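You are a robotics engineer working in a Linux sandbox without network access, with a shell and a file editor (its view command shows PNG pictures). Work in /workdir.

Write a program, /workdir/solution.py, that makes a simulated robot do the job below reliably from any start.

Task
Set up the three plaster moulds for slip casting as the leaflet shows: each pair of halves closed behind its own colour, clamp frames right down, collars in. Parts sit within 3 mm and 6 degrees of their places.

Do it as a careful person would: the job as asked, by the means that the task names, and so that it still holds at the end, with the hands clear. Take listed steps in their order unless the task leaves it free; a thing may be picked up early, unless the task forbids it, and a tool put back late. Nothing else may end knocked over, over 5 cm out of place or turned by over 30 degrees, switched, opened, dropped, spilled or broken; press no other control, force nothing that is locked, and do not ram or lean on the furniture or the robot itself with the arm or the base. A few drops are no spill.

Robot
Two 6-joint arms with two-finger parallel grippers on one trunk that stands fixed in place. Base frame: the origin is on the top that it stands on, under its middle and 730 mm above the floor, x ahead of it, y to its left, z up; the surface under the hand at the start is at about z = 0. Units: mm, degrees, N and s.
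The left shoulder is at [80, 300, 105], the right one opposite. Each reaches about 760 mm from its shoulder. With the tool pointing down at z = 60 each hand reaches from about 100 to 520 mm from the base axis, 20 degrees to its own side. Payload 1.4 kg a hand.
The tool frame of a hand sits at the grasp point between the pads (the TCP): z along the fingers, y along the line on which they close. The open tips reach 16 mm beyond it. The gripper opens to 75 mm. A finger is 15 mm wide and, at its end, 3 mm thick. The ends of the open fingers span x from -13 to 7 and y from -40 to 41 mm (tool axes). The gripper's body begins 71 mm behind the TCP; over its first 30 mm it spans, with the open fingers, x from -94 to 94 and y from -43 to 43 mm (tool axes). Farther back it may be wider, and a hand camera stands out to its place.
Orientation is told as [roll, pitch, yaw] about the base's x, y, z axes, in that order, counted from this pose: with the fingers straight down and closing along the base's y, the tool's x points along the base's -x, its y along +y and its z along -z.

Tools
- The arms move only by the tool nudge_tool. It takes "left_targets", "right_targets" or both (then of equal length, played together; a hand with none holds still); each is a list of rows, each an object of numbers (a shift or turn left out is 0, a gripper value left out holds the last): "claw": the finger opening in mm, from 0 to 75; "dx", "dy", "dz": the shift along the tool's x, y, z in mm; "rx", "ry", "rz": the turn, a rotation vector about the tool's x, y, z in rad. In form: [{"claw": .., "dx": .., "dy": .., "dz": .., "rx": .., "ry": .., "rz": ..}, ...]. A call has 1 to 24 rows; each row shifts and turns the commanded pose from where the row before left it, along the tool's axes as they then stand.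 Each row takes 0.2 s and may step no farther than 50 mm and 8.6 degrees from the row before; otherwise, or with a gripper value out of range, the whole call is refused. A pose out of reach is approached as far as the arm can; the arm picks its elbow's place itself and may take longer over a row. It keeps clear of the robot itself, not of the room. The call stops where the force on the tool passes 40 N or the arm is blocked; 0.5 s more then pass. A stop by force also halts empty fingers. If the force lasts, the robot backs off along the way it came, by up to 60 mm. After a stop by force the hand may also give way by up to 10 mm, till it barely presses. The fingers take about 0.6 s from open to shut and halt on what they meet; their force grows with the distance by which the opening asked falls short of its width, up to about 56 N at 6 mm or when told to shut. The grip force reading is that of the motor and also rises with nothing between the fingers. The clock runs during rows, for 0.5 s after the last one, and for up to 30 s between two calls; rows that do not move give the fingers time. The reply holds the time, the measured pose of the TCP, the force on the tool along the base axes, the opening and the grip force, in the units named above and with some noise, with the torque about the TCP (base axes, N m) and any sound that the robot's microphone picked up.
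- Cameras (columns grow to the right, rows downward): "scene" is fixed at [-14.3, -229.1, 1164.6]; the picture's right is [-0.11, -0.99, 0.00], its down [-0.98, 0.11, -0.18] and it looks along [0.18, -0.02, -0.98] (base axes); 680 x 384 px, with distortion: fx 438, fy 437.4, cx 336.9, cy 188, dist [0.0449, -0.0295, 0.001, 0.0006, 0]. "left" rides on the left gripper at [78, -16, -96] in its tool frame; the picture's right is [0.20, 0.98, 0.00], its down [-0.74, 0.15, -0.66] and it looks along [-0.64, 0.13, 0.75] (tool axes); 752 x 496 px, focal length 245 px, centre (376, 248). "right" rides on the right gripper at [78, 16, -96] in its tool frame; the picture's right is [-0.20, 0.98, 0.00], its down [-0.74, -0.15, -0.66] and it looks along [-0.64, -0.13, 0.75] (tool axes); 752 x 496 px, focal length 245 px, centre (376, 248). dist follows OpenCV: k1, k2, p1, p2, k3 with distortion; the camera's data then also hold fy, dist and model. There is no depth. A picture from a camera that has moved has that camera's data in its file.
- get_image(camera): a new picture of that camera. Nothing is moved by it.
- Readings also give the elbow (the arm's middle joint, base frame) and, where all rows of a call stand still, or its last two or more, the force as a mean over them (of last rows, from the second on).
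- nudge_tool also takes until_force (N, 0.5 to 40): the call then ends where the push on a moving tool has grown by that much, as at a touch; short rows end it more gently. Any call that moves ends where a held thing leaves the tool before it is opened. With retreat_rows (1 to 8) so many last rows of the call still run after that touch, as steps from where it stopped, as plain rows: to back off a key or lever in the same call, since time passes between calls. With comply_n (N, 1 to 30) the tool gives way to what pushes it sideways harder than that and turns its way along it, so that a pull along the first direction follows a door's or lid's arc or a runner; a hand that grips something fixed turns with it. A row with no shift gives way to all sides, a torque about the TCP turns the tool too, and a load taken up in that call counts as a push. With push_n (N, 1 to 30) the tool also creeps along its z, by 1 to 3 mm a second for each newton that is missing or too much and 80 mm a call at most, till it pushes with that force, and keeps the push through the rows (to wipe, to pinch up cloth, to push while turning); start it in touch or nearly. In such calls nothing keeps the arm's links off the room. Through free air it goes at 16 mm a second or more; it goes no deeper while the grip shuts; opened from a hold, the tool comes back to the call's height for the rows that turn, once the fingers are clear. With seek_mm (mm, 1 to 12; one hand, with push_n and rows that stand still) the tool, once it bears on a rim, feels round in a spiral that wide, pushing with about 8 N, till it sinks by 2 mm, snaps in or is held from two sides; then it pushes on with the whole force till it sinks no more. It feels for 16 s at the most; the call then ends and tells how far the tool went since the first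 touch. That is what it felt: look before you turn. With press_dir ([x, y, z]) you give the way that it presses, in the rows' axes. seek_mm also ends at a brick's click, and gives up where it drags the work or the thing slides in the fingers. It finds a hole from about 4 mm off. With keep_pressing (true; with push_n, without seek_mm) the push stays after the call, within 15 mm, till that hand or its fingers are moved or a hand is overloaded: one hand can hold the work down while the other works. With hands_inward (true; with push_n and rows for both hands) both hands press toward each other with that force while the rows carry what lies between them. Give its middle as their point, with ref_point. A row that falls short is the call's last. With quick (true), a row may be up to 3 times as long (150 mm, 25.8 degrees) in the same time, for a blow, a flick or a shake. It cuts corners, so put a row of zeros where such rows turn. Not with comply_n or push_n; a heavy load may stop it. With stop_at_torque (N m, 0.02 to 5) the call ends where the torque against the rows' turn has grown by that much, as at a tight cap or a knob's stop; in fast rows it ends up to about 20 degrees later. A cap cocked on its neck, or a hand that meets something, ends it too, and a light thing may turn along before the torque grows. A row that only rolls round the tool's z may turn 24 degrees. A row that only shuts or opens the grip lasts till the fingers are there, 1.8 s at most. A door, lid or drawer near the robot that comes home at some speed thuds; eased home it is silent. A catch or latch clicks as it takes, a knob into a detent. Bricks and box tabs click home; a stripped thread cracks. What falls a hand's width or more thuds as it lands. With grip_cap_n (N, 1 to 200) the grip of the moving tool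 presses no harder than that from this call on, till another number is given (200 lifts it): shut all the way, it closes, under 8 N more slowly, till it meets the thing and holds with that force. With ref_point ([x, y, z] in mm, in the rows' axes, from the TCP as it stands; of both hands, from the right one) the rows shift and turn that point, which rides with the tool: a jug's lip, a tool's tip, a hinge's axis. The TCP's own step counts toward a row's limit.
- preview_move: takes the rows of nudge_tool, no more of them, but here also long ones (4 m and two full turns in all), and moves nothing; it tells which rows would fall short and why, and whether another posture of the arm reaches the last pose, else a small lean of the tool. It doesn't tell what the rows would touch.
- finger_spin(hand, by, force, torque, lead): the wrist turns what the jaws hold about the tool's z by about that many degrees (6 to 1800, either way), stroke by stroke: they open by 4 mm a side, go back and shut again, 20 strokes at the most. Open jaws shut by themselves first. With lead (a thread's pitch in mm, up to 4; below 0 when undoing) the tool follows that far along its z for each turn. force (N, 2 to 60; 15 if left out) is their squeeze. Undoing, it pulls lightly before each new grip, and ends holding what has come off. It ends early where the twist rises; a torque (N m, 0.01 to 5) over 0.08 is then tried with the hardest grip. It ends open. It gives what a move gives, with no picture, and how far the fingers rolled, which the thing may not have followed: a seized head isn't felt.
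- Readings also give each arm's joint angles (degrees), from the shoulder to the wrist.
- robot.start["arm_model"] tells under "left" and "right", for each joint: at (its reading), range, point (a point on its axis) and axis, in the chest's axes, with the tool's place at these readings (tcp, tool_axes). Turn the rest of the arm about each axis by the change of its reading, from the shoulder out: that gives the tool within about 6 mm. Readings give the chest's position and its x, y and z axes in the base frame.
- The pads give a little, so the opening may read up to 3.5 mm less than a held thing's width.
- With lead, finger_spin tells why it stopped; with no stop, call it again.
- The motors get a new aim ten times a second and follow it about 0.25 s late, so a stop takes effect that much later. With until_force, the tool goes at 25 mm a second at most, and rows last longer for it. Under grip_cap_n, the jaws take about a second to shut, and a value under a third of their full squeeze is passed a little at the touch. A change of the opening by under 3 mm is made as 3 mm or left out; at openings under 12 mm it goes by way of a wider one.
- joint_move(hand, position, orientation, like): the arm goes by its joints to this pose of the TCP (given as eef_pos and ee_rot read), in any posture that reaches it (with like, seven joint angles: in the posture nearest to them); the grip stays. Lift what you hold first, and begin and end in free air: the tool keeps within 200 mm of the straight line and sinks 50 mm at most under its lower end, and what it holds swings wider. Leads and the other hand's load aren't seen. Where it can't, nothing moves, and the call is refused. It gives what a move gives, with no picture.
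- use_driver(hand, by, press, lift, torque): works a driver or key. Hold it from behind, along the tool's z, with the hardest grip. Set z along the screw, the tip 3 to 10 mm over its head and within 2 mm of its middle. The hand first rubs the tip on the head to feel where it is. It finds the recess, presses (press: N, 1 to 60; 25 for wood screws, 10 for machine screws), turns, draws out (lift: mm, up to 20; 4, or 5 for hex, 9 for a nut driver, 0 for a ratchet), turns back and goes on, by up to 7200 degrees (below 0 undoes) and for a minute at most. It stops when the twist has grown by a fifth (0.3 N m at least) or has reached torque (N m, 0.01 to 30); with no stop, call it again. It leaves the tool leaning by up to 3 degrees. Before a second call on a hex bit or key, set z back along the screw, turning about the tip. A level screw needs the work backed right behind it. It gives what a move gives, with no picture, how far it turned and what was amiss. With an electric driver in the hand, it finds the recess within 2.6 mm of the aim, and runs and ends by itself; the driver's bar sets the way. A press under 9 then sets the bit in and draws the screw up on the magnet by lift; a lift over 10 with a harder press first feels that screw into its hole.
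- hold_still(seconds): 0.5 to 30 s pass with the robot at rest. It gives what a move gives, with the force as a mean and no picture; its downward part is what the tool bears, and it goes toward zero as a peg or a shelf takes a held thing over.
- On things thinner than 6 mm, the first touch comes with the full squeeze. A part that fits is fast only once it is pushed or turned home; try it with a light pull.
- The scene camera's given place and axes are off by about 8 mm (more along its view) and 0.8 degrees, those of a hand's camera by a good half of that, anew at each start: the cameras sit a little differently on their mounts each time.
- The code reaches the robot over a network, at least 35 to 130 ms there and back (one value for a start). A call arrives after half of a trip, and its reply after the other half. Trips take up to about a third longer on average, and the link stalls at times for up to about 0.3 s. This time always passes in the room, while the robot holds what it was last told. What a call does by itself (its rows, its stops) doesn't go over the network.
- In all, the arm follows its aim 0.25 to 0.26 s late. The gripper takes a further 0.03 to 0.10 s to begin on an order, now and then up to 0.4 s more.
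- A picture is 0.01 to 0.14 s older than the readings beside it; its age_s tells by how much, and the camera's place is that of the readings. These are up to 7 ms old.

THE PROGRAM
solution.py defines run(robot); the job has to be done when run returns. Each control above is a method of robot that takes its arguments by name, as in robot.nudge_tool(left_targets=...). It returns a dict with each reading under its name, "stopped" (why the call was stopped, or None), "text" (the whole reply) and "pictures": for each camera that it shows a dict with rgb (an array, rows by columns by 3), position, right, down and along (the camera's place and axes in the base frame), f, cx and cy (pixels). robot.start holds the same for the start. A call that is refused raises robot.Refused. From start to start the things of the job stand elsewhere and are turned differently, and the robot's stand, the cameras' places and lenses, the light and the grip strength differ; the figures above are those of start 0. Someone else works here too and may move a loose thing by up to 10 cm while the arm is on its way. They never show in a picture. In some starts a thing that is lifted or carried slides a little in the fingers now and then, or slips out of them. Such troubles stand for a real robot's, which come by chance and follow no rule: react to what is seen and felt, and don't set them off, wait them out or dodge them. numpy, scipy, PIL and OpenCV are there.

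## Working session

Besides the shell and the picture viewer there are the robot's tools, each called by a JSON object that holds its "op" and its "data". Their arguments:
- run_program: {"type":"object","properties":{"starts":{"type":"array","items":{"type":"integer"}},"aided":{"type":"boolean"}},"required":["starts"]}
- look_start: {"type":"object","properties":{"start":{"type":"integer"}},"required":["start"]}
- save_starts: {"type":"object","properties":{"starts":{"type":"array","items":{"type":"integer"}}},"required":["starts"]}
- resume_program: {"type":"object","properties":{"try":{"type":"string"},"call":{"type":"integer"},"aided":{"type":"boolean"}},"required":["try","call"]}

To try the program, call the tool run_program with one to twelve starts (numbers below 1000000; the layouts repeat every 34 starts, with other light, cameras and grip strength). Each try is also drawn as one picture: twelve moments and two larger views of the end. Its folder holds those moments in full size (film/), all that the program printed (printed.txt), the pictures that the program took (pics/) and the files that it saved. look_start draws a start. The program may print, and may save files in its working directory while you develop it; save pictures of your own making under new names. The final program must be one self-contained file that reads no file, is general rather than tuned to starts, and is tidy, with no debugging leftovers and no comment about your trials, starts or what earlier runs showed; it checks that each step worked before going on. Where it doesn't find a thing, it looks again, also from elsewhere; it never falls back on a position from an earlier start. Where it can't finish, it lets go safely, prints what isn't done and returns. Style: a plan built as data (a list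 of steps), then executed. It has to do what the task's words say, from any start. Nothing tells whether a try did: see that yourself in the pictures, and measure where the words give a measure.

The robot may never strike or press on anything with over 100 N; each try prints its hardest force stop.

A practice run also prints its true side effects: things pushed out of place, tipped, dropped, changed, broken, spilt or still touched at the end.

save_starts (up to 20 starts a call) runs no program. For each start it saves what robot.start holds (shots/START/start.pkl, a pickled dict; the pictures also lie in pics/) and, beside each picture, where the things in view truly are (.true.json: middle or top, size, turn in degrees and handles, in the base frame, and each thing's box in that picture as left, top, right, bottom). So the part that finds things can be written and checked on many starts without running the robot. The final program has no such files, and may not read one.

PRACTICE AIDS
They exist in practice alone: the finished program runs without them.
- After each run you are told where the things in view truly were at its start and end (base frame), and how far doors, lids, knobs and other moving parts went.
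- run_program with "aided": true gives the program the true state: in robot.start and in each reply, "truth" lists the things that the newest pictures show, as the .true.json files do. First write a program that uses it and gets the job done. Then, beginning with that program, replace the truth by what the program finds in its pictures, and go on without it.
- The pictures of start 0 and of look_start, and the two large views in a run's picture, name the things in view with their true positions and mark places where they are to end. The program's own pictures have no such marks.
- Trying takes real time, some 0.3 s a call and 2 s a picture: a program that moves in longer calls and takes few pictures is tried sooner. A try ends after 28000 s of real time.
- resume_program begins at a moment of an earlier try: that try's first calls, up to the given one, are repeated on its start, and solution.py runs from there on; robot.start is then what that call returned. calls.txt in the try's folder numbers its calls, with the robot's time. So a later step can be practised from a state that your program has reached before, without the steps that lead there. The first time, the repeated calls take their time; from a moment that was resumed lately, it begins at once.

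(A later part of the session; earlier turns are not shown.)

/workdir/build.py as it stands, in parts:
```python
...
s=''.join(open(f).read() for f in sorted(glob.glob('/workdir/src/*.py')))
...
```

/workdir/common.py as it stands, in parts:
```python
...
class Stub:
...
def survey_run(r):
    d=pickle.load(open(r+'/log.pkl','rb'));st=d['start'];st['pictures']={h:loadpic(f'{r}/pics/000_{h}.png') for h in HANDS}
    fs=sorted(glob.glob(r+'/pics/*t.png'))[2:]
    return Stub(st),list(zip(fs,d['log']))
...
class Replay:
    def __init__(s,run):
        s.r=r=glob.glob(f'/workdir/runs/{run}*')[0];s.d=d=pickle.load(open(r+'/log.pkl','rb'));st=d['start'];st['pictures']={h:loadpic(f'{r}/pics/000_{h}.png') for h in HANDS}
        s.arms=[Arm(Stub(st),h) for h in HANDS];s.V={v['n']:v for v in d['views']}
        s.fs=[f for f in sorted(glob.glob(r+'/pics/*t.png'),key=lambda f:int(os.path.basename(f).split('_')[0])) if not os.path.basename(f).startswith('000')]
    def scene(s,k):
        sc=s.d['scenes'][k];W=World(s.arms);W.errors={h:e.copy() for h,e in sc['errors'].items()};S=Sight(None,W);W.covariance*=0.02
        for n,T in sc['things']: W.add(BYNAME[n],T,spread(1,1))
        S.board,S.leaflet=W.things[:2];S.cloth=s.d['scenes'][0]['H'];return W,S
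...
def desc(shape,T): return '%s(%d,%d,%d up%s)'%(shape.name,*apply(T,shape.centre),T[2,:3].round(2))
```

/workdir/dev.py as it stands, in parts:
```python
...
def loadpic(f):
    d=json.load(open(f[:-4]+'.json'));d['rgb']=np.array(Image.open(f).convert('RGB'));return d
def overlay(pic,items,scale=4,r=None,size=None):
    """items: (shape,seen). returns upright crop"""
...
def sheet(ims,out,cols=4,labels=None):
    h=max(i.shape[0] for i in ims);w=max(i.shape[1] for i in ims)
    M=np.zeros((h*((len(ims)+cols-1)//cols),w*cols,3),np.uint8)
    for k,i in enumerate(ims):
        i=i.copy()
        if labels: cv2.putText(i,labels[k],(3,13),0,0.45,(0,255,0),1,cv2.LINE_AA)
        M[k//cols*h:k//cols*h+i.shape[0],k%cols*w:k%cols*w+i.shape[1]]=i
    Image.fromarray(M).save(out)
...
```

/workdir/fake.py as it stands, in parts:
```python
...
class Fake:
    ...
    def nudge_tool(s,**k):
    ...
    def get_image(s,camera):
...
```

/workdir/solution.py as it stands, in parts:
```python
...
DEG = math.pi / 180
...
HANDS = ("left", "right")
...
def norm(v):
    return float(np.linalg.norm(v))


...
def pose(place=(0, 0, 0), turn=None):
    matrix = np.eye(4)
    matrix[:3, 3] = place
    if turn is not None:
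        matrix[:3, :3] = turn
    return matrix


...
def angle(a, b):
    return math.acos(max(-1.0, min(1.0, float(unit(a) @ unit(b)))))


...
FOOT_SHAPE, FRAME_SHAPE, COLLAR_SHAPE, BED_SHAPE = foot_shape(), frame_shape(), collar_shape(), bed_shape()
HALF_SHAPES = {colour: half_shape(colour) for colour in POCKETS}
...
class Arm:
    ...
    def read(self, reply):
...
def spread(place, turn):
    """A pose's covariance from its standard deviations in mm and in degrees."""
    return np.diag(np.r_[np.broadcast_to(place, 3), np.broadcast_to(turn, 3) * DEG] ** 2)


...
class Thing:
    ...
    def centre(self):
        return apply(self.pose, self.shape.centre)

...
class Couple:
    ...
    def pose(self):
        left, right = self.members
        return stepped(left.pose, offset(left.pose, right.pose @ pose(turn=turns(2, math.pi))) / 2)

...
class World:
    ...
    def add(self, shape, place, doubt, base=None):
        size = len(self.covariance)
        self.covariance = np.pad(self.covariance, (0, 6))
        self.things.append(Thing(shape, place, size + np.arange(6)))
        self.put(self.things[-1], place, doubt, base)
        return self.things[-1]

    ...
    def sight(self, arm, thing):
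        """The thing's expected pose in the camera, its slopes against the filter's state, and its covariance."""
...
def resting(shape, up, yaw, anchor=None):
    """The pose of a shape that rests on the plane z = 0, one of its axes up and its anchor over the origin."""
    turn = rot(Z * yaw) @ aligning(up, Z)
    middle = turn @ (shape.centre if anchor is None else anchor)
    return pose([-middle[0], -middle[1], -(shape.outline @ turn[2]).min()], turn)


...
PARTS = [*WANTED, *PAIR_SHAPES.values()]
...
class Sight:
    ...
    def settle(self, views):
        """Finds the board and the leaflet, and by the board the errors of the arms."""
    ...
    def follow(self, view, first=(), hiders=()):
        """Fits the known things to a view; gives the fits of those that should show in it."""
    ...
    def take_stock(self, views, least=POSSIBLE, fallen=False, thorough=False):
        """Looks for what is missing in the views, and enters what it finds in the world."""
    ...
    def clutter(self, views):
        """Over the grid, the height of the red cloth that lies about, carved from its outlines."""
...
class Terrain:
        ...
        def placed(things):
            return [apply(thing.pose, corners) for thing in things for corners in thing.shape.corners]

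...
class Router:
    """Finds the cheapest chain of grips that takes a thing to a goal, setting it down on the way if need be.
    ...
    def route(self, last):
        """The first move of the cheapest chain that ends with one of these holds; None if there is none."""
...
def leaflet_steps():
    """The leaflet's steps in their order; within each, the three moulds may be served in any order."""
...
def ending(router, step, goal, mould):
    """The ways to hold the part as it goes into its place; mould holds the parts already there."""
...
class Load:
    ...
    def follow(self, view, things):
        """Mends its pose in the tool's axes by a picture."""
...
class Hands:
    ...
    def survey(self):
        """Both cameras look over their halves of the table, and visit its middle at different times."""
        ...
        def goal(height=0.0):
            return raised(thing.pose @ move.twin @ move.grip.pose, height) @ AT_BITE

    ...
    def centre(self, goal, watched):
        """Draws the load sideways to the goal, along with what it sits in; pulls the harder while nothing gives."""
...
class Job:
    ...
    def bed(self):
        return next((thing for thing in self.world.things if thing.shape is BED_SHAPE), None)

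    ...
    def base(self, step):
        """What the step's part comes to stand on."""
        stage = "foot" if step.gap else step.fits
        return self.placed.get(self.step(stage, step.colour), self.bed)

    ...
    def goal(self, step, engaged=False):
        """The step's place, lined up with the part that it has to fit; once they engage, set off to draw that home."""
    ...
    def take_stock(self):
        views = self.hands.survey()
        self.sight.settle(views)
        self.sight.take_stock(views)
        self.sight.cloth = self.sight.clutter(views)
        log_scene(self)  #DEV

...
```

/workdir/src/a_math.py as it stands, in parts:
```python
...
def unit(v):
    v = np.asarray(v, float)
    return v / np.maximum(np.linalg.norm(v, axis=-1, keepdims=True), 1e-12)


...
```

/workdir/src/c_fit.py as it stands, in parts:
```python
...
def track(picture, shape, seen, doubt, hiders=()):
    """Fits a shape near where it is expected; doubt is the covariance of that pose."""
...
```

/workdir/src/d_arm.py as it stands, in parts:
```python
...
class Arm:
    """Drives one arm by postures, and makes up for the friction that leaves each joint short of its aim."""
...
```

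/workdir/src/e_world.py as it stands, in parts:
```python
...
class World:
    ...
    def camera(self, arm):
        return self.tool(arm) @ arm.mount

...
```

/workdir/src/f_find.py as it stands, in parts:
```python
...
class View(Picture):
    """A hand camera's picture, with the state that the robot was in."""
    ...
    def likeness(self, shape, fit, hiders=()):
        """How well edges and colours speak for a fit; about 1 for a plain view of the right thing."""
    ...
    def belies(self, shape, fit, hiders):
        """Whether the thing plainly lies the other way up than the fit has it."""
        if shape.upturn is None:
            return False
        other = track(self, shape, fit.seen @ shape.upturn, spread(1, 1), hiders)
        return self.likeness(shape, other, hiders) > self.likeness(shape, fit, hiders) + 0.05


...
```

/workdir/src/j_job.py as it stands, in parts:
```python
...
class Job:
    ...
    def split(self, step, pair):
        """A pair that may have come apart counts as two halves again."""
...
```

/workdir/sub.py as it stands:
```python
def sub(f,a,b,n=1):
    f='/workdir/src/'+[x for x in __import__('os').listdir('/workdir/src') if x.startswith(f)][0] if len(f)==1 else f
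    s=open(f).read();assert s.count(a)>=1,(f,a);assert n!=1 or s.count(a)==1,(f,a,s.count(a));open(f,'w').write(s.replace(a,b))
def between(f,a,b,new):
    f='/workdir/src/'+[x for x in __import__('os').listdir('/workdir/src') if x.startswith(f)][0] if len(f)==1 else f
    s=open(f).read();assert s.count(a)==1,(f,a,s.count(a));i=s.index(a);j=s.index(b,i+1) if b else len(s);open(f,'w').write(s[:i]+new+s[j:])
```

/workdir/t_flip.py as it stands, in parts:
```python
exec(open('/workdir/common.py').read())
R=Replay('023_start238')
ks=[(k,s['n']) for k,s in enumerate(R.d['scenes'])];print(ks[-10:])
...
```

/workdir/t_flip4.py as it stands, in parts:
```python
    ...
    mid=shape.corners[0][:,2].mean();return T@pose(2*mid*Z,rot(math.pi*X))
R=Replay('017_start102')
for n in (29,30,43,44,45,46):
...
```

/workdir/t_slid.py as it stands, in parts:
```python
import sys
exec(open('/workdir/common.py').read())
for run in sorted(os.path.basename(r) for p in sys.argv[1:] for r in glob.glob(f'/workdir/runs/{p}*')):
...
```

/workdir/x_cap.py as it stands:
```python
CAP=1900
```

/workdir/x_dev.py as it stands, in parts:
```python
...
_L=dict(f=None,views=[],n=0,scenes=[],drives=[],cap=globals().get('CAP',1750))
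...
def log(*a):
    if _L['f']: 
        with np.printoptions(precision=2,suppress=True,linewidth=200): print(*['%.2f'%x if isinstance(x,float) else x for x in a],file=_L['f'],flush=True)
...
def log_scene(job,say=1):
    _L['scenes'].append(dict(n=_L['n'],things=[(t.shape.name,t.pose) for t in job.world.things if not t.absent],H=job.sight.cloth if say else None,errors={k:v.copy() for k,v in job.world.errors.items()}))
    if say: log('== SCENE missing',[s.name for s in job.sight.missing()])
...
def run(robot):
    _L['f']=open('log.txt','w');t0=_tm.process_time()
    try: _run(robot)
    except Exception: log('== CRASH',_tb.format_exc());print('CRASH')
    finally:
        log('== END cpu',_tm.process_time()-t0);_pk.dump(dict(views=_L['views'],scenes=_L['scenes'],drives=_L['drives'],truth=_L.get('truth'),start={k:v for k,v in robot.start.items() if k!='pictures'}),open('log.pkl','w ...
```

```bash
cd /workdir && export OMP_NUM_THREADS=1 OPENBLAS_NUM_THREADS=1 && sed -n 56p runs/017_start102/log.txt | cut -c1-60; grep -n " 7[0-9]\.[0-9] s\| 6[5-9]\.[0-9] s" runs/017_start102/calls.txt | tr '\n' ';'; echo; grep " 117[0-9]\.[0-9] s" runs/023_start238/calls.txt; cat build.py; cat > t_mkres.py <<'E'
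exec(open('/workdir/common.py').read())
def plain(x): return {k:plain(v) for k,v in x.items()} if isinstance(x,dict) else np.asarray(x).tolist() if isinstance(x,(np.ndarray,list,tuple)) and not (len(x) and isinstance(x[0],dict)) else x
S={}
for key,run in (('foot','017_start102'),('collar','023_start238')):
    d=pickle.load(open(glob.glob(f'/workdir/runs/{run}')[0]+'/log.pkl','rb'))
    st={k:plain(v) for k,v in d['start'].items() if k not in('pictures','truth','text')}
    S[key]=dict(start=st,things=[(n,T.round(5).tolist()) for n,T in d['scenes'][32]['things'] if n in('bed','foot','frame') or 'pair' in n] if key=='collar' else [])
open('/workdir/x_resume.py','w').write('_S='+repr(S)+'''
CAP=2600
class _Proxy:
    def __init__(s,robot,S):
        s._r=robot;st=S['start']
        robot.nudge_tool(left_targets=[{'claw':75},{},{}],right_targets=[{'claw':75},{},{}])
        for h in HANDS:
            robot.joint_move(hand=h,position=st[h+'_eef_pos'],orientation=st[h+'_ee_rot'],like=st[h+'_joint angles'])
        r=robot.hold_still(seconds=1)
        s.start={**st,**r,'pictures':{h:robot.get_image(camera=h)['pictures'][h] for h in HANDS}}
    def __getattr__(s,k): return getattr(s._r,k)
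_plain_run=run
def run(robot):
    if robot.start['clock']<1: return _plain_run(robot)
    S=_S['foot' if robot.start['clock']<500 else 'collar'];_L['start0']=robot=_Proxy(robot,S)
    names={x.name:x for x in PARTS}
    def stock(self):
        views=self.hands.survey();self.sight.settle(views)
        if S['things']:
            self.world.add(BED_SHAPE,np.array(dict(S['things'])['bed']),spread((4,4,2),1))
            for steps in self.stages[:5]:
                for step in steps:
                    self.done.add(step)
                    if step.gap: continue
                    self.placed[step]=self.world.add(step.shape,self.bed.pose@step.place,spread(1,1),self.base(step))
            for view in views: self.sight.follow(view)
        else: self.stages=self.stages[:1]
        self.sight.take_stock(views);self.sight.cloth=self.sight.clutter(views)
        for t in self.world.things: t.fell=True
        log_scene(self)
    Job.take_stock=stock
    _plain_run(robot)
''')
E
python t_mkres.py; sed -i "s/for k,v in robot.start.items() if k!='pictures'/for k,v in _L.get('start0',robot).start.items() if k!='pictures'/" x_dev.py; python build.py dev x_resume.py; wc solution.py
cat > t_flip5.py <<'E'
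exec(open('/workdir/common.py').read())
R=Replay('023_start238')
for k,shape,stage in ((34,COLLAR_SHAPE,5),(0,FOOT_SHAPE,0),(0,HALF_SHAPES['red'],1),(0,HALF_SHAPES['blue'],1)):
  W,S=R.scene(k);bed=next(t for t in W.things if t.shape is BED_SHAPE)
  t=min((t for t in W.things if t.shape is shape),key=lambda t:norm(t.centre-[436,-55,12]))
  t.pose=pose([*t.centre[:2],9] if k else [330,-200,9])@resting(shape,-Z,0.3);step=next(s for s in leaflet_steps()[stage] if s.shape is shape)
  for i in range(5):
    t0=time.time();r=Router(S,t,lambda *a:0);m=r.route(ending(r,step,bed.pose@step.place,[]))
    if not m: print('none');break
    print(desc(shape,t.pose),m.arm.hand,m.final,round(m.cost,1),'lean',round(angle(m.grip.pose[:3,2],-Z)/DEG),'pick',(t.pose@m.twin@m.grip.pose)[:3,2].round(1),'put',(m.goal@m.grip.pose)[:3,2].round(1),'%.1fs'%(time.time()-t0))
    if m.final: break
    t.pose=m.goal
E
python t_flip5.py
```

```text
  drive r 58 t98.0 F [ 2 -3  1] w38.3 behind [ 171.2  -16.4 
35:35 72.7 s preview_move;36:36 72.8 s preview_move;37:37 73.1 s preview_move;38:38 78.6 s nudge_tool;39:39 79.4 s nudge_tool;40:40 79.5 s get_image;
854 1170.8 s nudge_tool
855 1170.8 s get_image
856 1171.4 s preview_move
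857 1174.3 s nudge_tool
858 1175.1 s preview_move
859 1178.1 s nudge_tool
860 1178.1 s get_image
861 1178.6 s preview_move
import sys,glob,re
# build.py dev [extra.py ...] | final
s=''.join(open(f).read() for f in sorted(glob.glob('/workdir/src/*.py')))
if sys.argv[1]=='final': s=''.join(l for l in s.splitlines(True) if not l.rstrip().endswith('#DEV'))
else:
    for f in sys.argv[2:]+['/workdir/x_dev.py']: s+='\n\n'+open(f).read()
open('/workdir/solution.py','w').write(s)
  2769  18200 148944 solution.py
collar(435,-54,22 up[-0.  0. -1.]) left False 17.0 lean 140 pick [ 0.6  0.2 -0.8] put [-0.4 -0.7 -0.6] 6.1s
collar(396,-56,30 up[-1. -0.  0.]) right False 9.5 lean 70 pick [ 0.2  0.3 -0.9] put [ 0.3 -0.5 -0.8] 5.0s
collar(368,-112,25 up[0.6 0.  0.8]) right True 3.8 lean 10 pick [-0.2  0.4 -0.9] put [ 0.1  0.2 -1. ] 0.7s
foot(330,-200,20 up[-0.  0. -1.]) left False 15.1 lean 135 pick [ 0.2 -0.7 -0.7] put [-0.1 -0.7 -0.7] 8.5s
foot(340,252,28 up[1. 0. 0.]) right True 7.2 lean 40 pick [ 0.1  0.8 -0.6] put [ 0.2  0.6 -0.8] 1.5s
red half(330,-200,32 up[-0.  0. -1.]) right False 18.2 lean 180 pick [ 0.  0. -1.] put [ 0.  0. -1.] 4.6s
red half(340,-196,32 up[-0.  0. -1.]) left False 14.0 lean 140 pick [ 0.6  0.  -0.8] put [ 0.1 -0.8 -0.6] 4.7s
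red half(340,-224,23 up[1. 0. 0.]) right False 7.0 lean 50 pick [-0.1  0.6 -0.8] put [ 0.4  0.7 -0.6] 2.0s
red half(340,-196,32 up[0. 0. 1.]) right True 0.0 lean 0 pick [ 0.  0. -1.] put [ 0.1  0.  -1. ] 0.6s
blue half(330,-200,44 up[-0.  0. -1.]) right False 19.2 lean 180 pick [ 0.  0. -1.] put [ 0.  0. -1.] 2.0s
blue half(340,-196,44 up[-0.  0. -1.]) left False 15.1 lean 140 pick [ 0.6  0.  -0.8] put [ 0.1 -0.8 -0.6] 1.9s
blue half(340,-224,23 up[1. 0. 0.]) right False 8.0 lean 50 pick [-0.1  0.6 -0.8] put [ 0.6 -0.5 -0.6] 1.8s
blue half(340,-196,44 up[0. 0. 1.]) right True 1.1 lean 0 pick [ 0.  0. -1.] put [ 0.1  0.  -1. ] 0.5s
```

```bash
cd /workdir && grep " 9[6-9]\.[0-9] s" runs/017_start102/calls.txt
```

```text
55 98.0 s nudge_tool
56 98.7 s preview_move
```

{"op": "resume_program", "data": {"try": "023_start238", "call": 859, "aided": true}}

```text
start 238: the program ran to its end; ended at 1593 s after 284 calls; force stops 0; side effects: none; picture: runs/024_start238/film.png
truly, at the start (base frame, mm): casting bed middle [108.0, -158.0, 17.0], turned 169.0 degrees; mould foot middle [104.0, -34.0, 17.0], turned 43.0 degrees; short mould half middle [196.0, -37.0, 32.0], turned -105.0 degrees; short mould half middle [285.0, -539.0, 32.0], turned -91.0 degrees; clamp frame middle [184.0, -578.0, 17.0], turned -91.0 degrees; pouring collar middle [385.0, -131.0, 22.0], turned 4.0 degrees; mould foot middle [170.0, -659.0, 18.0], turned 78.0 degrees; tall mould half middle [192.0, -464.0, 44.0], turned -72.0 degrees; tall mould half middle [260.0, 139.0, 44.0], turned 10.0 degrees; clamp frame middle [386.0, -492.0, 17.0], turned -91.0 degrees; pouring collar middle [394.0, 23.0, 22.0], turned -91.0 degrees; mould foot middle [178.0, 159.0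, 19.0], turned 15.0 degrees; medium mould half middle [308.0, -645.0, 38.0], turned 33.0 degrees; medium mould half middle [294.0, 43.0, 38.0], turned -91.0 degrees; clamp frame middle [384.0, -587.0, 17.0], turned -91.0 degrees; pouring collar middle [377.0, 111.0, 22.0], turned -68.0 degrees
truly, at the end (base frame, mm): casting bed middle [107.0, -158.0, 17.0], turned 170.0 degrees; mould foot middle [208.0, -180.0, 36.0], turned -10.0 degrees; short mould half middle [194.0, -177.0, 64.0], turned 169.0 degrees; short mould half middle [219.0, -183.0, 66.0], turned -11.0 degrees; clamp frame middle [207.0, -180.0, 74.0], turned 79.0 degrees; pouring collar middle [206.0, -180.0, 93.0], turned 30.0 degrees; mould foot middle [2.0, -141.0, 25.0], turned 80.0 degrees; tall mould half middle [90.0, -159.0, 71.0], turned 169.0 degrees; tall mould half middle [115.0, -163.0, 73.0], turned -11.0 degrees; clamp frame middle [0.0, -142.0, 76.0], turned -11.0 degrees; pouring collar middle [0.0, -142.0, 95.0], turned -23.0 degrees; mould foot middle [106.0, -161.0, 31.0], turned -101.0 degrees; medium mould half middle [-12.0, -139.0, 60.0], turned 169.0 degrees; medium mould half middle [13.0, -144.0, 62.0], turned -11.0 degrees; clamp frame middle [101.0, -161.0, 93.0], turned -11.0 degrees; pouring collar middle [101.0, -161.0, 112.0], turned 145.0 degrees
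Not done: foot of the red mould.
```

```bash
cd /workdir && ls runs | tail -3 && grep "==" runs/024_start238/log.txt | cut -c1-190; cat runs/024_start238/printed.txt
```

```text
023_start256
023_start266
024_start238
== SCENE missing []
== risk right [ 208. -180.  107.] [ 0.1  0.2 -1. ] 0
== risk right [ 102. -161.  126.] [ 0.2  0.1 -1. ] 0
== risk right [   1. -142.  109.] [-0.   0.2 -1. ] 0
== risk right [ 207. -181.  108.] [ 0.1  0.3 -0.9] 0
== risk left [ 104. -156.  127.] [-0.  -0.3 -0.9] 0
== risk right [   4. -141.  110.] [-0.3  0.1 -1. ] 0
== DO collar of the green mould right True 0.80 [437. -57.  13.] 10 42
== TROUBLE the collar lies the other way up
== risk right [ 207. -179.  107.] [ 0.2  0.1 -1. ] 0
== DO collar of the green mould right True 1.00 [396.  26.  22.] 10 42
== SLID [3.5 -0.1 1.8 0.4 1.2 -0.1]
== RESULT collar of the green mould [-0.8 0.0 0.3 0.3 0.1 -0.0] ['[-0.1 0.6 1.5 -0.2 0.4 -0.7]', '[0.9 -0.7 -1.7 1.4 1.0 -0.6]']
== DO collar of the blue mould left True 2.00 [378. 113.  22.] 20 42
== RESULT collar of the blue mould [-0.2 0.4 0.6 -0.2 -0.1 -0.0] ['[0.6 0.4 1.3 -0.0 0.2 -0.1]', '[0.9 0.8 0.8 0.6 0.1 -0.2]']
== DO collar of the red mould right False 14.00 [436. -57.  22.] 140 42
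== risk right [ 205. -178.  107.] [ 0.2  0.1 -1. ] 0
== DO collar of the red mould left False 6.40 [398. -27.  30.] 70 42
== TROUBLE the collar is not where it was
== LOST collar [395. -58.  26.]
== SCENE missing []
== DO collar of the red mould right True 0.30 [395. -50.  22.] 10 42
== RESULT collar of the red mould [0.3 0.5 0.5 0.0 -0.0 -0.0] ['[1.5 0.6 0.5 0.0 -0.0 -0.8]', '[1.0 0.1 0.8 0.2 -0.8 -0.7]']
== SEEN foot of the red mould [2.5 1.9 -6.1 -0.6 0.9 -0.2] [0.65]
== SEEN closed pair of the red mould [1.0 0.9 0.6 0.1 -0.1 -0.9] [0.71, 0.67]
== SEEN frame of the red mould [0.4 0.2 0.3 0.2 -0.7 -0.8] [0.78, 0.73]
== SEEN collar of the red mould [0.0 0.9 0.6 -0.0 -0.2 -0.0] [0.89, 0.78]
== SEEN foot of the red mould [2.4 1.9 -6.1 -0.6 0.9 -0.1] [0.66]
== SEEN closed pair of the red mould [1.2 0.8 0.7 0.1 -0.2 -1.0] [0.72, 0.68]
== SEEN frame of the red mould [0.5 -0.1 -0.1 0.2 -0.6 -0.8] [0.8, 0.71]
== SEEN collar of the red mould [0.3 0.8 0.4 0.0 -0.3 -0.0] [0.92, 0.77]
== SEEN foot of the blue mould [2.0 0.9 -2.9 -1.3 0.3 -0.1] []
== SEEN closed pair of the blue mould [0.7 1.2 0.7 0.1 0.2 -0.1] [0.77, 0.73]
== SEEN frame of the blue mould [1.2 1.4 0.5 0.9 0.6 -0.0] [0.9, 0.84]
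== SEEN collar of the blue mould [0.3 0.6 0.7 -0.1 0.1 0.0] [0.86, 0.91]
== SEEN foot of the green mould [-0.8 -1.0 -1.8 -0.3 -0.7 -0.5] []
== SEEN closed pair of the green mould [-0.0 0.4 1.3 0.1 -0.1 -0.6] [0.83, 0.74]
== SEEN frame of the green mould [0.4 0.5 0.3 1.3 1.1 -0.4] [0.89, 0.93]
== SEEN collar of the green mould [-0.5 0.5 0.3 0.4 -0.1 -0.0] [0.89, 0.89]
== END cpu 77.33
Not done: foot of the red mould.
```

{"op": "resume_program", "data": {"try": "017_start102", "call": 55, "aided": true}}

```text
start 102: the program ran to its end; ended at 509 s after 268 calls; force stops 0; side effects: none; picture: runs/025_start102/film.png
truly, at the start (base frame, mm): casting bed middle [108.0, -158.0, 17.0], turned 169.0 degrees; mould foot middle [104.0, -34.0, 17.0], turned 43.0 degrees; short mould half middle [285.0, -539.0, 32.0], turned -91.0 degrees; clamp frame middle [184.0, -578.0, 17.0], turned -91.0 degrees; pouring collar middle [385.0, -131.0, 22.0], turned 4.0 degrees; mould foot middle [170.0, -659.0, 18.0], turned 78.0 degrees; tall mould half middle [192.0, -464.0, 44.0], turned -72.0 degrees; tall mould half middle [260.0, 139.0, 44.0], turned 10.0 degrees; clamp frame middle [386.0, -492.0, 17.0], turned -91.0 degrees; pouring collar middle [394.0, 23.0, 22.0], turned -91.0 degrees; mould foot middle [178.0, 159.0, 19.0], turned 15.0 degrees; medium mould half middle [308.0, -645.0, 38.0], turned 33.0 degrees; medium mould half middle [294.0, 43.0, 38.0], turned -91.0 degrees; clamp frame middle [384.0, -587.0, 17.0], turned -91.0 degrees; pouring collar middle [377.0, 111.0, 22.0], turned -68.0 degrees; mould parts board middle [290.0, -250.0, 5.0], turned -91.0 degrees
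truly, at the end (base frame, mm): casting bed middle [108.0, -158.0, 17.0], turned 169.0 degrees; mould foot middle [5.0, -142.0, 26.0], turned -101.0 degrees; short mould half middle [196.0, -37.0, 32.0], turned -105.0 degrees; short mould half middle [285.0, -536.0, 32.0], turned -86.0 degrees; clamp frame middle [184.0, -578.0, 17.0], turned -91.0 degrees; pouring collar middle [385.0, -131.0, 22.0], turned 4.0 degrees; mould foot middle [382.0, -638.0, 21.0], turned -106.0 degrees; tall mould half middle [192.0, -464.0, 44.0], turned -72.0 degrees; tall mould half middle [260.0, 139.0, 44.0], turned 10.0 degrees; clamp frame middle [386.0, -492.0, 17.0], turned -91.0 degrees; pouring collar middle [394.0, 23.0, 22.0], turned -91.0 degrees; mould foot middle [106.0, -160.0, 31.0], turned -101.0 degrees; medium mould half middle [272.0, -680.0, 17.0], turned -90.0 degrees; medium mould half middle [294.0, 43.0, 38.0], turned -91.0 degrees; clamp frame middle [427.0, -560.0, 17.0], turned -133.0 degrees; pouring collar middle [377.0, 111.0, 22.0], turned -68.0 degrees
Not done: foot of the red mould.
```

```bash
cd /workdir && grep "==" runs/025_start102/log.txt | cut -c1-170 | tail -50
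```

```text
== risk right [104. -31.  30.] [ 0.  -0.1 -1. ] 0
== risk right [ 108. -158.   45.] [ 0.  -0.2 -1. ] 0
== risk right [   3. -141.   39.] [ 0.2 -0.  -1. ] 0
== risk right [ 211. -179.   50.] [ 0.1  0.2 -1. ] 0
== DO foot of the green mould right True 2.90 [ 391. -635.   21.] 10 56
== TROUBLE the foot lies the other way up
== risk right [ 210. -184.   51.] [ 0.2  0.6 -0.8] 0
== risk right [  11. -142.   40.] [-0.6  0.1 -0.8] 0
== DO foot of the blue mould left True 3.60 [177. 161.  18.] 20 56
== SLID [2.1 -0.0 4.8 -0.1 0.1 -0.1]
== RESULT foot of the blue mould [1.1 -0.8 -0.6 0.6 -0.0 0.0] []
== risk right [   1. -141.   39.] [ 0.2 -0.  -1. ] 0
== risk right [ 208. -184.   51.] [ 0.2  0.6 -0.8] 0
== risk right [   9. -142.   40.] [-0.6  0.1 -0.8] 0
== DO foot of the green mould right True 7.90 [105. -32.  16.] 10 56
== TROUBLE the foot slipped out
== LOST foot [107.  -2. 196.]
== SCENE missing []
== risk left [93. 24. 26.] [-0.5 -0.1 -0.9] 0
== risk left [95. 25. 22.] [-0.7 -0.1 -0.7] 0
== DO foot of the green mould left False 8.90 [88. 23. 11.] 45 56
== SLID [-0.9 -0.1 -1.7 0.2 0.0 -0.4]
== risk right [ 210. -177.   49.] [ 0.1 -0.  -1. ] 0
== DO foot of the green mould right True 1.30 [173.  54.  21.] 0 56
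== RESULT foot of the green mould [-0.8 0.3 -0.3 0.1 0.1 -0.0] []
== DO foot of the red mould right False 14.60 [ 389. -633.   21.] 135 56
== TROUBLE the foot lies the other way up
== DO foot of the red mould right True 1.40 [ 391. -634.   21.] 10 56
== TROUBLE the foot lies the other way up
== DO foot of the red mould right False 14.60 [ 391. -635.   21.] 135 56
== TROUBLE the foot lies the other way up
== DO foot of the red mould right True 1.40 [ 391. -634.   21.] 10 56
== TROUBLE the foot lies the other way up
== DO foot of the red mould right False 14.60 [ 391. -635.   21.] 135 56
== TROUBLE the foot lies the other way up
== DO foot of the red mould right True 1.40 [ 391. -634.   21.] 10 56
== TROUBLE the foot lies the other way up
== DO foot of the red mould right False 14.60 [ 391. -635.   21.] 135 56
== TROUBLE the foot lies the other way up
== DO foot of the red mould right True 1.30 [ 391. -634.   21.] 10 56
== TROUBLE the foot lies the other way up
== DO foot of the red mould right False 14.60 [ 391. -634.   21.] 135 56
== TROUBLE the foot lies the other way up
== DO foot of the red mould right True 1.30 [ 392. -633.   21.] 10 56
== TROUBLE the foot lies the other way up
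== DO foot of the red mould right False 14.60 [ 391. -634.   21.] 135 56
== TROUBLE the foot lies the other way up
== DO foot of the red mould right True 1.20 [ 391. -633.   21.] 10 56
== TROUBLE the foot lies the other way up
== END cpu 123.13
```

```bash
cd /workdir && export OMP_NUM_THREADS=1 OPENBLAS_NUM_THREADS=1 && grep -v "  drive" runs/025_start102/log.txt | grep -A7 "DO foot of the red" | sed -n 1,24p | cut -c1-150; ls runs/025_start102/pics | head -8;  ls runs/025_start102/pics | wc -l
```

```text
== DO foot of the red mould right False 14.60 [ 389. -633.   21.] 135 56
travel right [array([  16., -145.,  200.]), array([ 379., -631.,  200.]), array([ 379., -631.,   93.])]
look 61 foot:85 green:88 frame:82 frame:58
confirm 0.86 0.86
steer [4.0 -0.5 -31.7 -0.7 -0.3 1.1] [ 0.19  2.35  4.6  -7.3  -0.46 -0.96] 
look 62 foot:84 green:93 frame:53 frame:72
confirm 0.84 0.67
steer [-0.5 -4.7 3.6 -0.9 -0.8 -0.0] [ 0.    0.    0.   -0.76  0.92 -0.29] 
--
== DO foot of the red mould right True 1.40 [ 391. -634.   21.] 10 56
travel right [array([ 383., -633.,  120.]), array([ 381., -636.,  120.]), array([ 381., -636.,   97.])]
look 65 foot:73 board:80 green:67 frame:78 frame:48
confirm 0.73 0.99
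== TROUBLE the foot lies the other way up
== DO foot of the red mould right False 14.60 [ 391. -635.   21.] 135 56
travel right [array([ 380., -635.,  137.]), array([ 379., -631.,  120.]), array([ 379., -631.,   95.])]
look 66 foot:84 green:91 frame:81 frame:58
confirm 0.85 0.87
steer [1.7 -3.6 -39.2 0.6 0.0 0.3] [-0.42  3.61  4.19 -7.12 -0.68 -0.34] 
look 67 foot:86 green:90 frame:54 frame:71
confirm 0.86 0.71
aligned [1.0 -1.4 2.3 -1.1 -1.0 0.0]
--
== DO foot of the red mould right True 1.40 [ 391. -634.   21.] 10 56
073_left.json
073_left.png
074_right.json
074_right.png
077_left.json
077_left.png
078_right.json
078_right.png
176
```

```bash
cd /workdir && export OMP_NUM_THREADS=1 OPENBLAS_NUM_THREADS=1 && grep -v "  drive" runs/025_start102/log.txt | grep -A14 "DO foot of the red" | sed -n 8,14p | cut -c1-150; cat > t_flip6.py <<'E'
exec(open('/workdir/common.py').read())
r='/workdir/runs/025_start102';d=pickle.load(open(r+'/log.pkl','rb'));V={v['n']:v for v in d['views']}
fs=sorted(glob.glob(r+'/pics/*t.png'),key=lambda f:int(os.path.basename(f).split('_')[0]))
st=d['start'];st['pictures']={h:loadpic(f) for h,f in zip(HANDS,fs)};fs=fs[2:];arms=[Arm(Stub(st),h) for h in HANDS];ims=[]
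for n in (61,62,63,64,65,66,67,68):
    rec=V[n];a=arms[1];a.q,a.lash,a.opening=rec['q'],rec['lash'],71;v=View(a,loadpic(fs[n]));v.camera=rec['camera']
    T=[f for f in rec['fits'] if f[0]=='foot'][0][1];out=[]
    if (v.camera@T)[2,2]>0: T=T@FOOT_SHAPE.upturn
    for S_ in (T,T@FOOT_SHAPE.upturn):
        f=track(v,FOOT_SHAPE,S_,spread(1,1));out.append('sup %.2f len %d like %.2f'%(f.support,f.length,v.likeness(FOOT_SHAPE,f)))
    print(n,round(norm(T[:3,3])),out);ims.append(overlay(v,[(FOOT_SHAPE,T)],size=350))
sheet(ims,'/workdir/v/a.png',4)
E
python t_flip6.py
```

```text
steer [-0.5 -4.7 3.6 -0.9 -0.8 -0.0] [ 0.    0.    0.   -0.76  0.92 -0.29] 
look 63 foot:84 green:88 frame:55 frame:71
aligned [-0.6 -2.2 3.3 -0.1 -1.0 -0.3]
steer [-0.6 -2.2 -18.8 -0.1 -1.0 -0.3] [-0.55  1.48  3.1  -5.33 -0.74  0.31] 
look 64 foot:83 green:90 frame:68 frame:70
confirm 0.84 0.34
== TROUBLE the foot lies the other way up
61 155 ['sup 0.86 len 105 like 0.85', 'sup 0.66 len 141 like 0.73']
62 140 ['sup 0.84 len 94 like 0.67', 'sup 0.62 len 115 like 0.52']
63 139 ['sup 0.84 len 94 like 0.68', 'sup 0.64 len 116 like 0.54']
64 133 ['sup 0.84 len 43 like 0.34', 'sup 0.88 len 33 like 0.43']
65 174 ['sup 0.97 len 108 like 1.15', 'sup 0.73 len 148 like 0.99']
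66 157 ['sup 0.85 len 107 like 0.87', 'sup 0.66 len 144 like 0.76']
67 140 ['sup 0.86 len 94 like 0.71', 'sup 0.67 len 117 like 0.60']
68 134 ['sup 0.84 len 41 like 0.34', 'sup 0.89 len 32 like 0.44']
```

View /workdir/v/a.png

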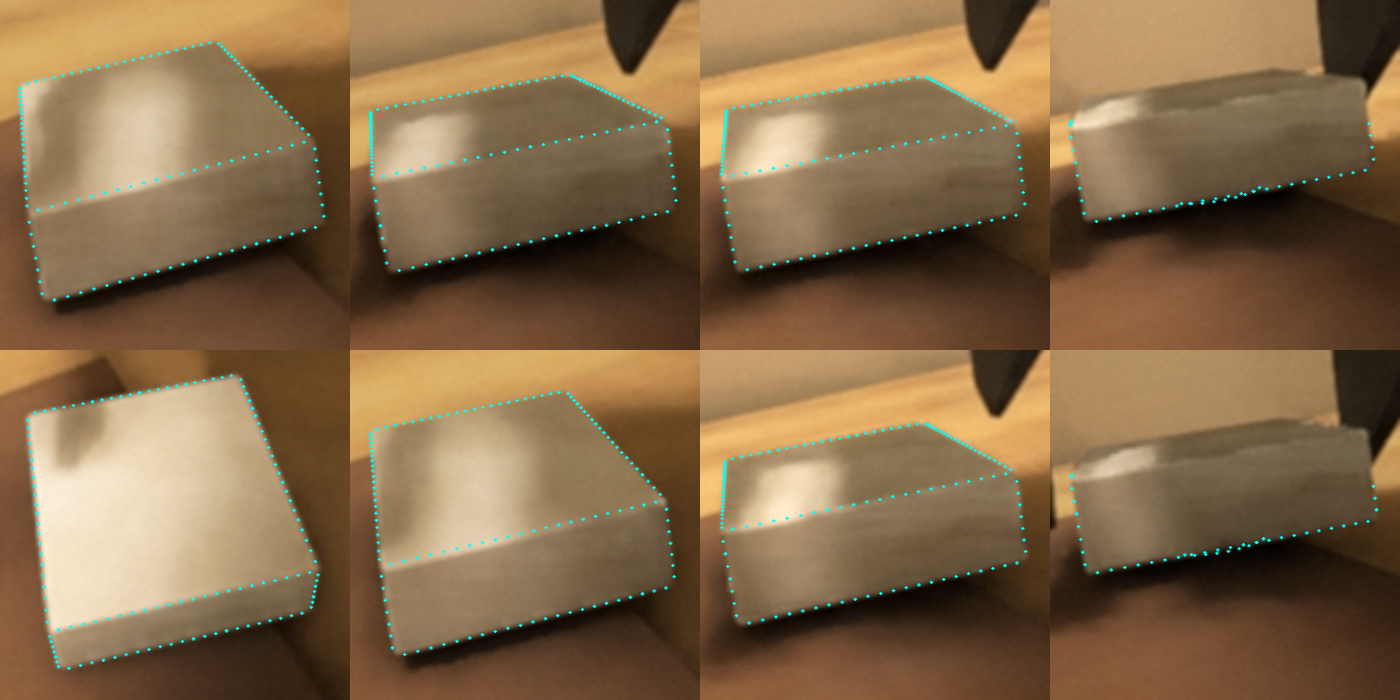

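```bash
cd /workdir && export OMP_NUM_THREADS=1 OPENBLAS_NUM_THREADS=1 && python - <<'E'
exec(open('/workdir/sub.py').read())
sub('f','''        """Whether the thing plainly lies the other way up than the fit has it."""
        if shape.upturn is None:
''','''        """Whether the thing plainly lies the other way up than the fit has it; that does not show from the side."""
        if shape.upturn is None or abs(unit(fit.seen[:3, 3]) @ fit.seen[:3, 2]) < 0.55:
''')
E
python build.py dev x_resume.py
```

```text
(no output)
```

{"op": "resume_program", "data": {"try": "017_start102", "call": 55, "aided": true}}

```text
start 102: the program ran to its end; ended at 428 s after 232 calls; force stops 0; side effects: none; picture: runs/026_start102/film.png
truly, at the start (base frame, mm): casting bed middle [108.0, -158.0, 17.0], turned 169.0 degrees; mould foot middle [104.0, -34.0, 17.0], turned 43.0 degrees; short mould half middle [285.0, -539.0, 32.0], turned -91.0 degrees; clamp frame middle [184.0, -578.0, 17.0], turned -91.0 degrees; pouring collar middle [385.0, -131.0, 22.0], turned 4.0 degrees; mould foot middle [170.0, -659.0, 18.0], turned 78.0 degrees; tall mould half middle [192.0, -464.0, 44.0], turned -72.0 degrees; tall mould half middle [260.0, 139.0, 44.0], turned 10.0 degrees; clamp frame middle [386.0, -492.0, 17.0], turned -91.0 degrees; pouring collar middle [394.0, 23.0, 22.0], turned -91.0 degrees; mould foot middle [178.0, 159.0, 19.0], turned 15.0 degrees; medium mould half middle [308.0, -645.0, 38.0], turned 33.0 degrees; medium mould half middle [294.0, 43.0, 38.0], turned -91.0 degrees; clamp frame middle [384.0, -587.0, 17.0], turned -91.0 degrees; pouring collar middle [377.0, 111.0, 22.0], turned -68.0 degrees; mould parts board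 middle [290.0, -250.0, 5.0], turned -91.0 degrees
truly, at the end (base frame, mm): casting bed middle [108.0, -158.0, 17.0], turned 170.0 degrees; mould foot middle [4.0, -143.0, 26.0], turned 170.0 degrees; short mould half middle [196.0, -37.0, 32.0], turned -105.0 degrees; short mould half middle [285.0, -536.0, 32.0], turned -86.0 degrees; clamp frame middle [184.0, -578.0, 17.0], turned -91.0 degrees; pouring collar middle [385.0, -131.0, 22.0], turned 4.0 degrees; mould foot middle [209.0, -181.0, 36.0], turned 170.0 degrees; tall mould half middle [192.0, -464.0, 44.0], turned -72.0 degrees; tall mould half middle [260.0, 139.0, 44.0], turned 10.0 degrees; clamp frame middle [386.0, -492.0, 17.0], turned -91.0 degrees; pouring collar middle [394.0, 23.0, 22.0], turned -91.0 degrees; mould foot middle [107.0, -161.0, 31.0], turned -100.0 degrees; medium mould half middle [272.0, -680.0, 17.0], turned -90.0 degrees; medium mould half middle [295.0, 43.0, 38.0], turned -91.0 degrees; clamp frame middle [427.0, -560.0, 17.0], turned -133.0 degrees; pouring collar middle [377.0, 111.0, 22.0], turned -68.0 degrees
All three moulds are set up.
```

```bash
cd /workdir && export OMP_NUM_THREADS=1 OPENBLAS_NUM_THREADS=1 && grep "==" runs/026_start102/log.txt | grep -v risk | cut -c1-170 | tail -22; grep -B6 "slipped out" runs/025_start102/log.txt | cut -c1-220; grep -B8 "foot slipped out" runs/023_start2{36,46,50}/log.txt | grep "closed\|drive.*left the tool\|load" | cut -c1-200
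```

```text
== SCENE missing []
== DO foot of the green mould right True 2.90 [ 390. -635.   21.] 10 56
== TROUBLE the foot lies the other way up
== DO foot of the blue mould left True 3.50 [177. 162.  18.] 20 56
== RESULT foot of the blue mould [0.1 0.1 -0.7 0.3 -0.2 -0.1] []
== DO foot of the green mould right True 8.20 [104. -32.  14.] 10 56
== RESULT foot of the green mould [-0.7 0.7 -0.1 -0.0 -0.1 0.3] []
== DO foot of the red mould right False 14.60 [ 390. -634.   21.] 135 56
== DO foot of the red mould right True 5.50 [ 311. -309.   37.] 40 56
== RESULT foot of the red mould [0.8 0.3 -0.7 -0.2 0.0 -0.4] []
== END cpu 87.06
closed 55.40 [-0.2 0.0 -0.6 0.1 0.2 0.3]
  drive r 7 t264.1 F [ 1  0 -2] w55.4 behind [ 0.4 -1.  -0.8  0.9  0.4  0.6] h [ 1 -1 -1  1  1  1] 
load 0.91 [0.3 -0.1 -0.3 -0.0 -0.2 -0.0]
look 34 bed:82 board:82 foot:81 green:62 colla:79
travel right [array([108., -35., 270.]), array([  11., -144.,  270.]), array([  11., -144.,   67.])]
  drive r 35 t266.6 F [ 1 -1 -1] w36.2 behind [ 51.5  -1.4  38.6  -4.7   7.4 -75.4] h [0 0 0 0 0 0] stopped in row 5 (right hand): the held thing left the tool; the commanded pose is now the measured one
== TROUBLE the foot slipped out
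runs/023_start236/log.txt-closed 55.30 [1.2 0.0 -1.3 0.3 -0.0 0.2]
runs/023_start236/log.txt-load 0.84 [-0.4 0.2 -0.5 -0.1 0.1 0.1]
runs/023_start236/log.txt-  drive l 12 t90.5 F [ 1 -1  0] w13.6 behind [-13.1  10.7 -12.3   2.1  -0.4 -30.5] h [0 0 0 0 0 0] stopped in row 6 (left hand): the held thing left the tool; the commanded p
runs/023_start246/log.txt-closed 55.30 [1.6 0.0 -0.1 -0.0 -0.1 0.4]
runs/023_start246/log.txt-load 0.91 [0.7 -0.1 0.3 0.1 -0.0 -0.1]
runs/023_start246/log.txt-  drive r 20 t211.3 F [-2 -2 -1] w31.5 behind [ -1.3  10.3 -11.6   2.8   0.3  42.5] h [0 0 0 0 0 0] stopped in row 12 (right hand): the held thing left the tool; the commande
runs/023_start250/log.txt-closed 55.40 [-0.1 0.0 -0.1 0.2 0.1 -0.3]
runs/023_start250/log.txt-  drive r 7 t150.1 F [ 0  1 -2] w44.6 behind [ 0.1 -1.1 -0.7  0.4  0.5 -0.4] h [0 0 0 0 0 0] stopped in row 7 (right hand): the held thing left the tool; the commanded pose i
```

```bash
cd /workdir && export OMP_NUM_THREADS=1 OPENBLAS_NUM_THREADS=1 && mkdir -p old/v10 && cp src/*.py old/v10/ && python - <<'E'
import glob,collections
c=collections.defaultdict(list)
for r in glob.glob('/workdir/runs/02[0-3]*'): c[int(r.split('start')[1])%34].append(r.split('/')[-1][:3])
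print({k:sorted(c[k]) for k in range(34)})
E
cat t_end.py; ONE=1 timeout 400 python fake.py 112 | tail -3; python build.py final && python lint.py | grep -v "unused local" | head; python build.py dev x_cap.py
```

```text
{0: ['020', '021', '023'], 1: ['020', '023'], 2: ['021'], 3: ['021', '023'], 4: ['020'], 5: ['020'], 6: ['021', '023'], 7: ['021'], 8: ['021', '023'], 9: ['021'], 10: ['021', '023'], 11: ['021'], 12: ['022', '023'], 13: ['020'], 14: ['020', '023'], 15: ['022'], 16: ['022'], 17: ['022'], 18: ['020', '021', '023'], 19: ['022'], 20: ['020', '021'], 21: ['022'], 22: ['020'], 23: ['022'], 24: ['022'], 25: ['022'], 26: ['020', '021'], 27: ['020'], 28: ['020', '023'], 29: ['022'], 30: ['022'], 31: ['022'], 32: ['023'], 33: ['023']}
# t_end.py RUNprefix: true final offsets from the nominal places (bed axes; bed fitted to the feet's and the bed's own truth)
import sys,glob,pickle,numpy as np
for r in sorted(glob.glob(f'/workdir/runs/{sys.argv[1]}*')):
    d=pickle.load(open(r+'/log.pkl','rb'));T=d['truth'];last={}
    if not T or 'set up' not in open(r+'/printed.txt').read(): continue
    bed=next(t for k in sorted(T,reverse=True) for t in T[k] if t['name']=='casting bed')
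    a=np.radians(bed['yaw']);R=np.array([[np.cos(a),np.sin(a),0],[-np.sin(a),np.cos(a),0],[0,0,1]])
    for n in sorted(T)[-14:]:
        for t in T[n]:
            p=R@(np.array(t['centre'])-bed['centre'])-[0,3,0];k=int(np.clip(round(p[0]/105),-1,1))
            if t['name']!='casting bed' and 'board' not in t['name'] and abs(p[0])<150 and abs(p[1])<20:
                nm=t['name'].split()[-1];nm=nm if nm!='half' else 'LR'[int(p[0]-105*k>0)];last[k,nm]=p-[105*k+12.5*{'L':-1,'R':1}.get(nm,0),0,0]
    if len(last)<15: print(r[-12:],'only',len(last))
    s=(last[1,'foot'][2]-last[-1,'foot'][2])/210 if (1,'foot') in last and (-1,'foot') in last else 0;s*=abs(s)>.02
    yaw=np.mean([last[1,'foot'][1]-last[-1,'foot'][1]])/210 if (1,'foot') in last and (-1,'foot') in last else 0;yaw=np.clip(yaw,-.0087,.0087)
    out=[]
    for (k,nm),p in sorted(last.items()):
        e=np.array([p[0]+s*p[2],p[1]-105*k*yaw]);out.append((np.hypot(*e),'%s%s(%.1f %.1f)'%('rbg'[k+1],nm,*e)))
    print(r[-12:],'tilt %.1f'%np.degrees(s),' '.join('%s=%.1f'%(o[1],o[0]) for o in sorted(out)[::-1][:5]))
All three moulds are set up.
clock 234.60000000000014
unused top: ['half_shape', 'pair_shape', 'run']
unused methods: []
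long lines: []
```

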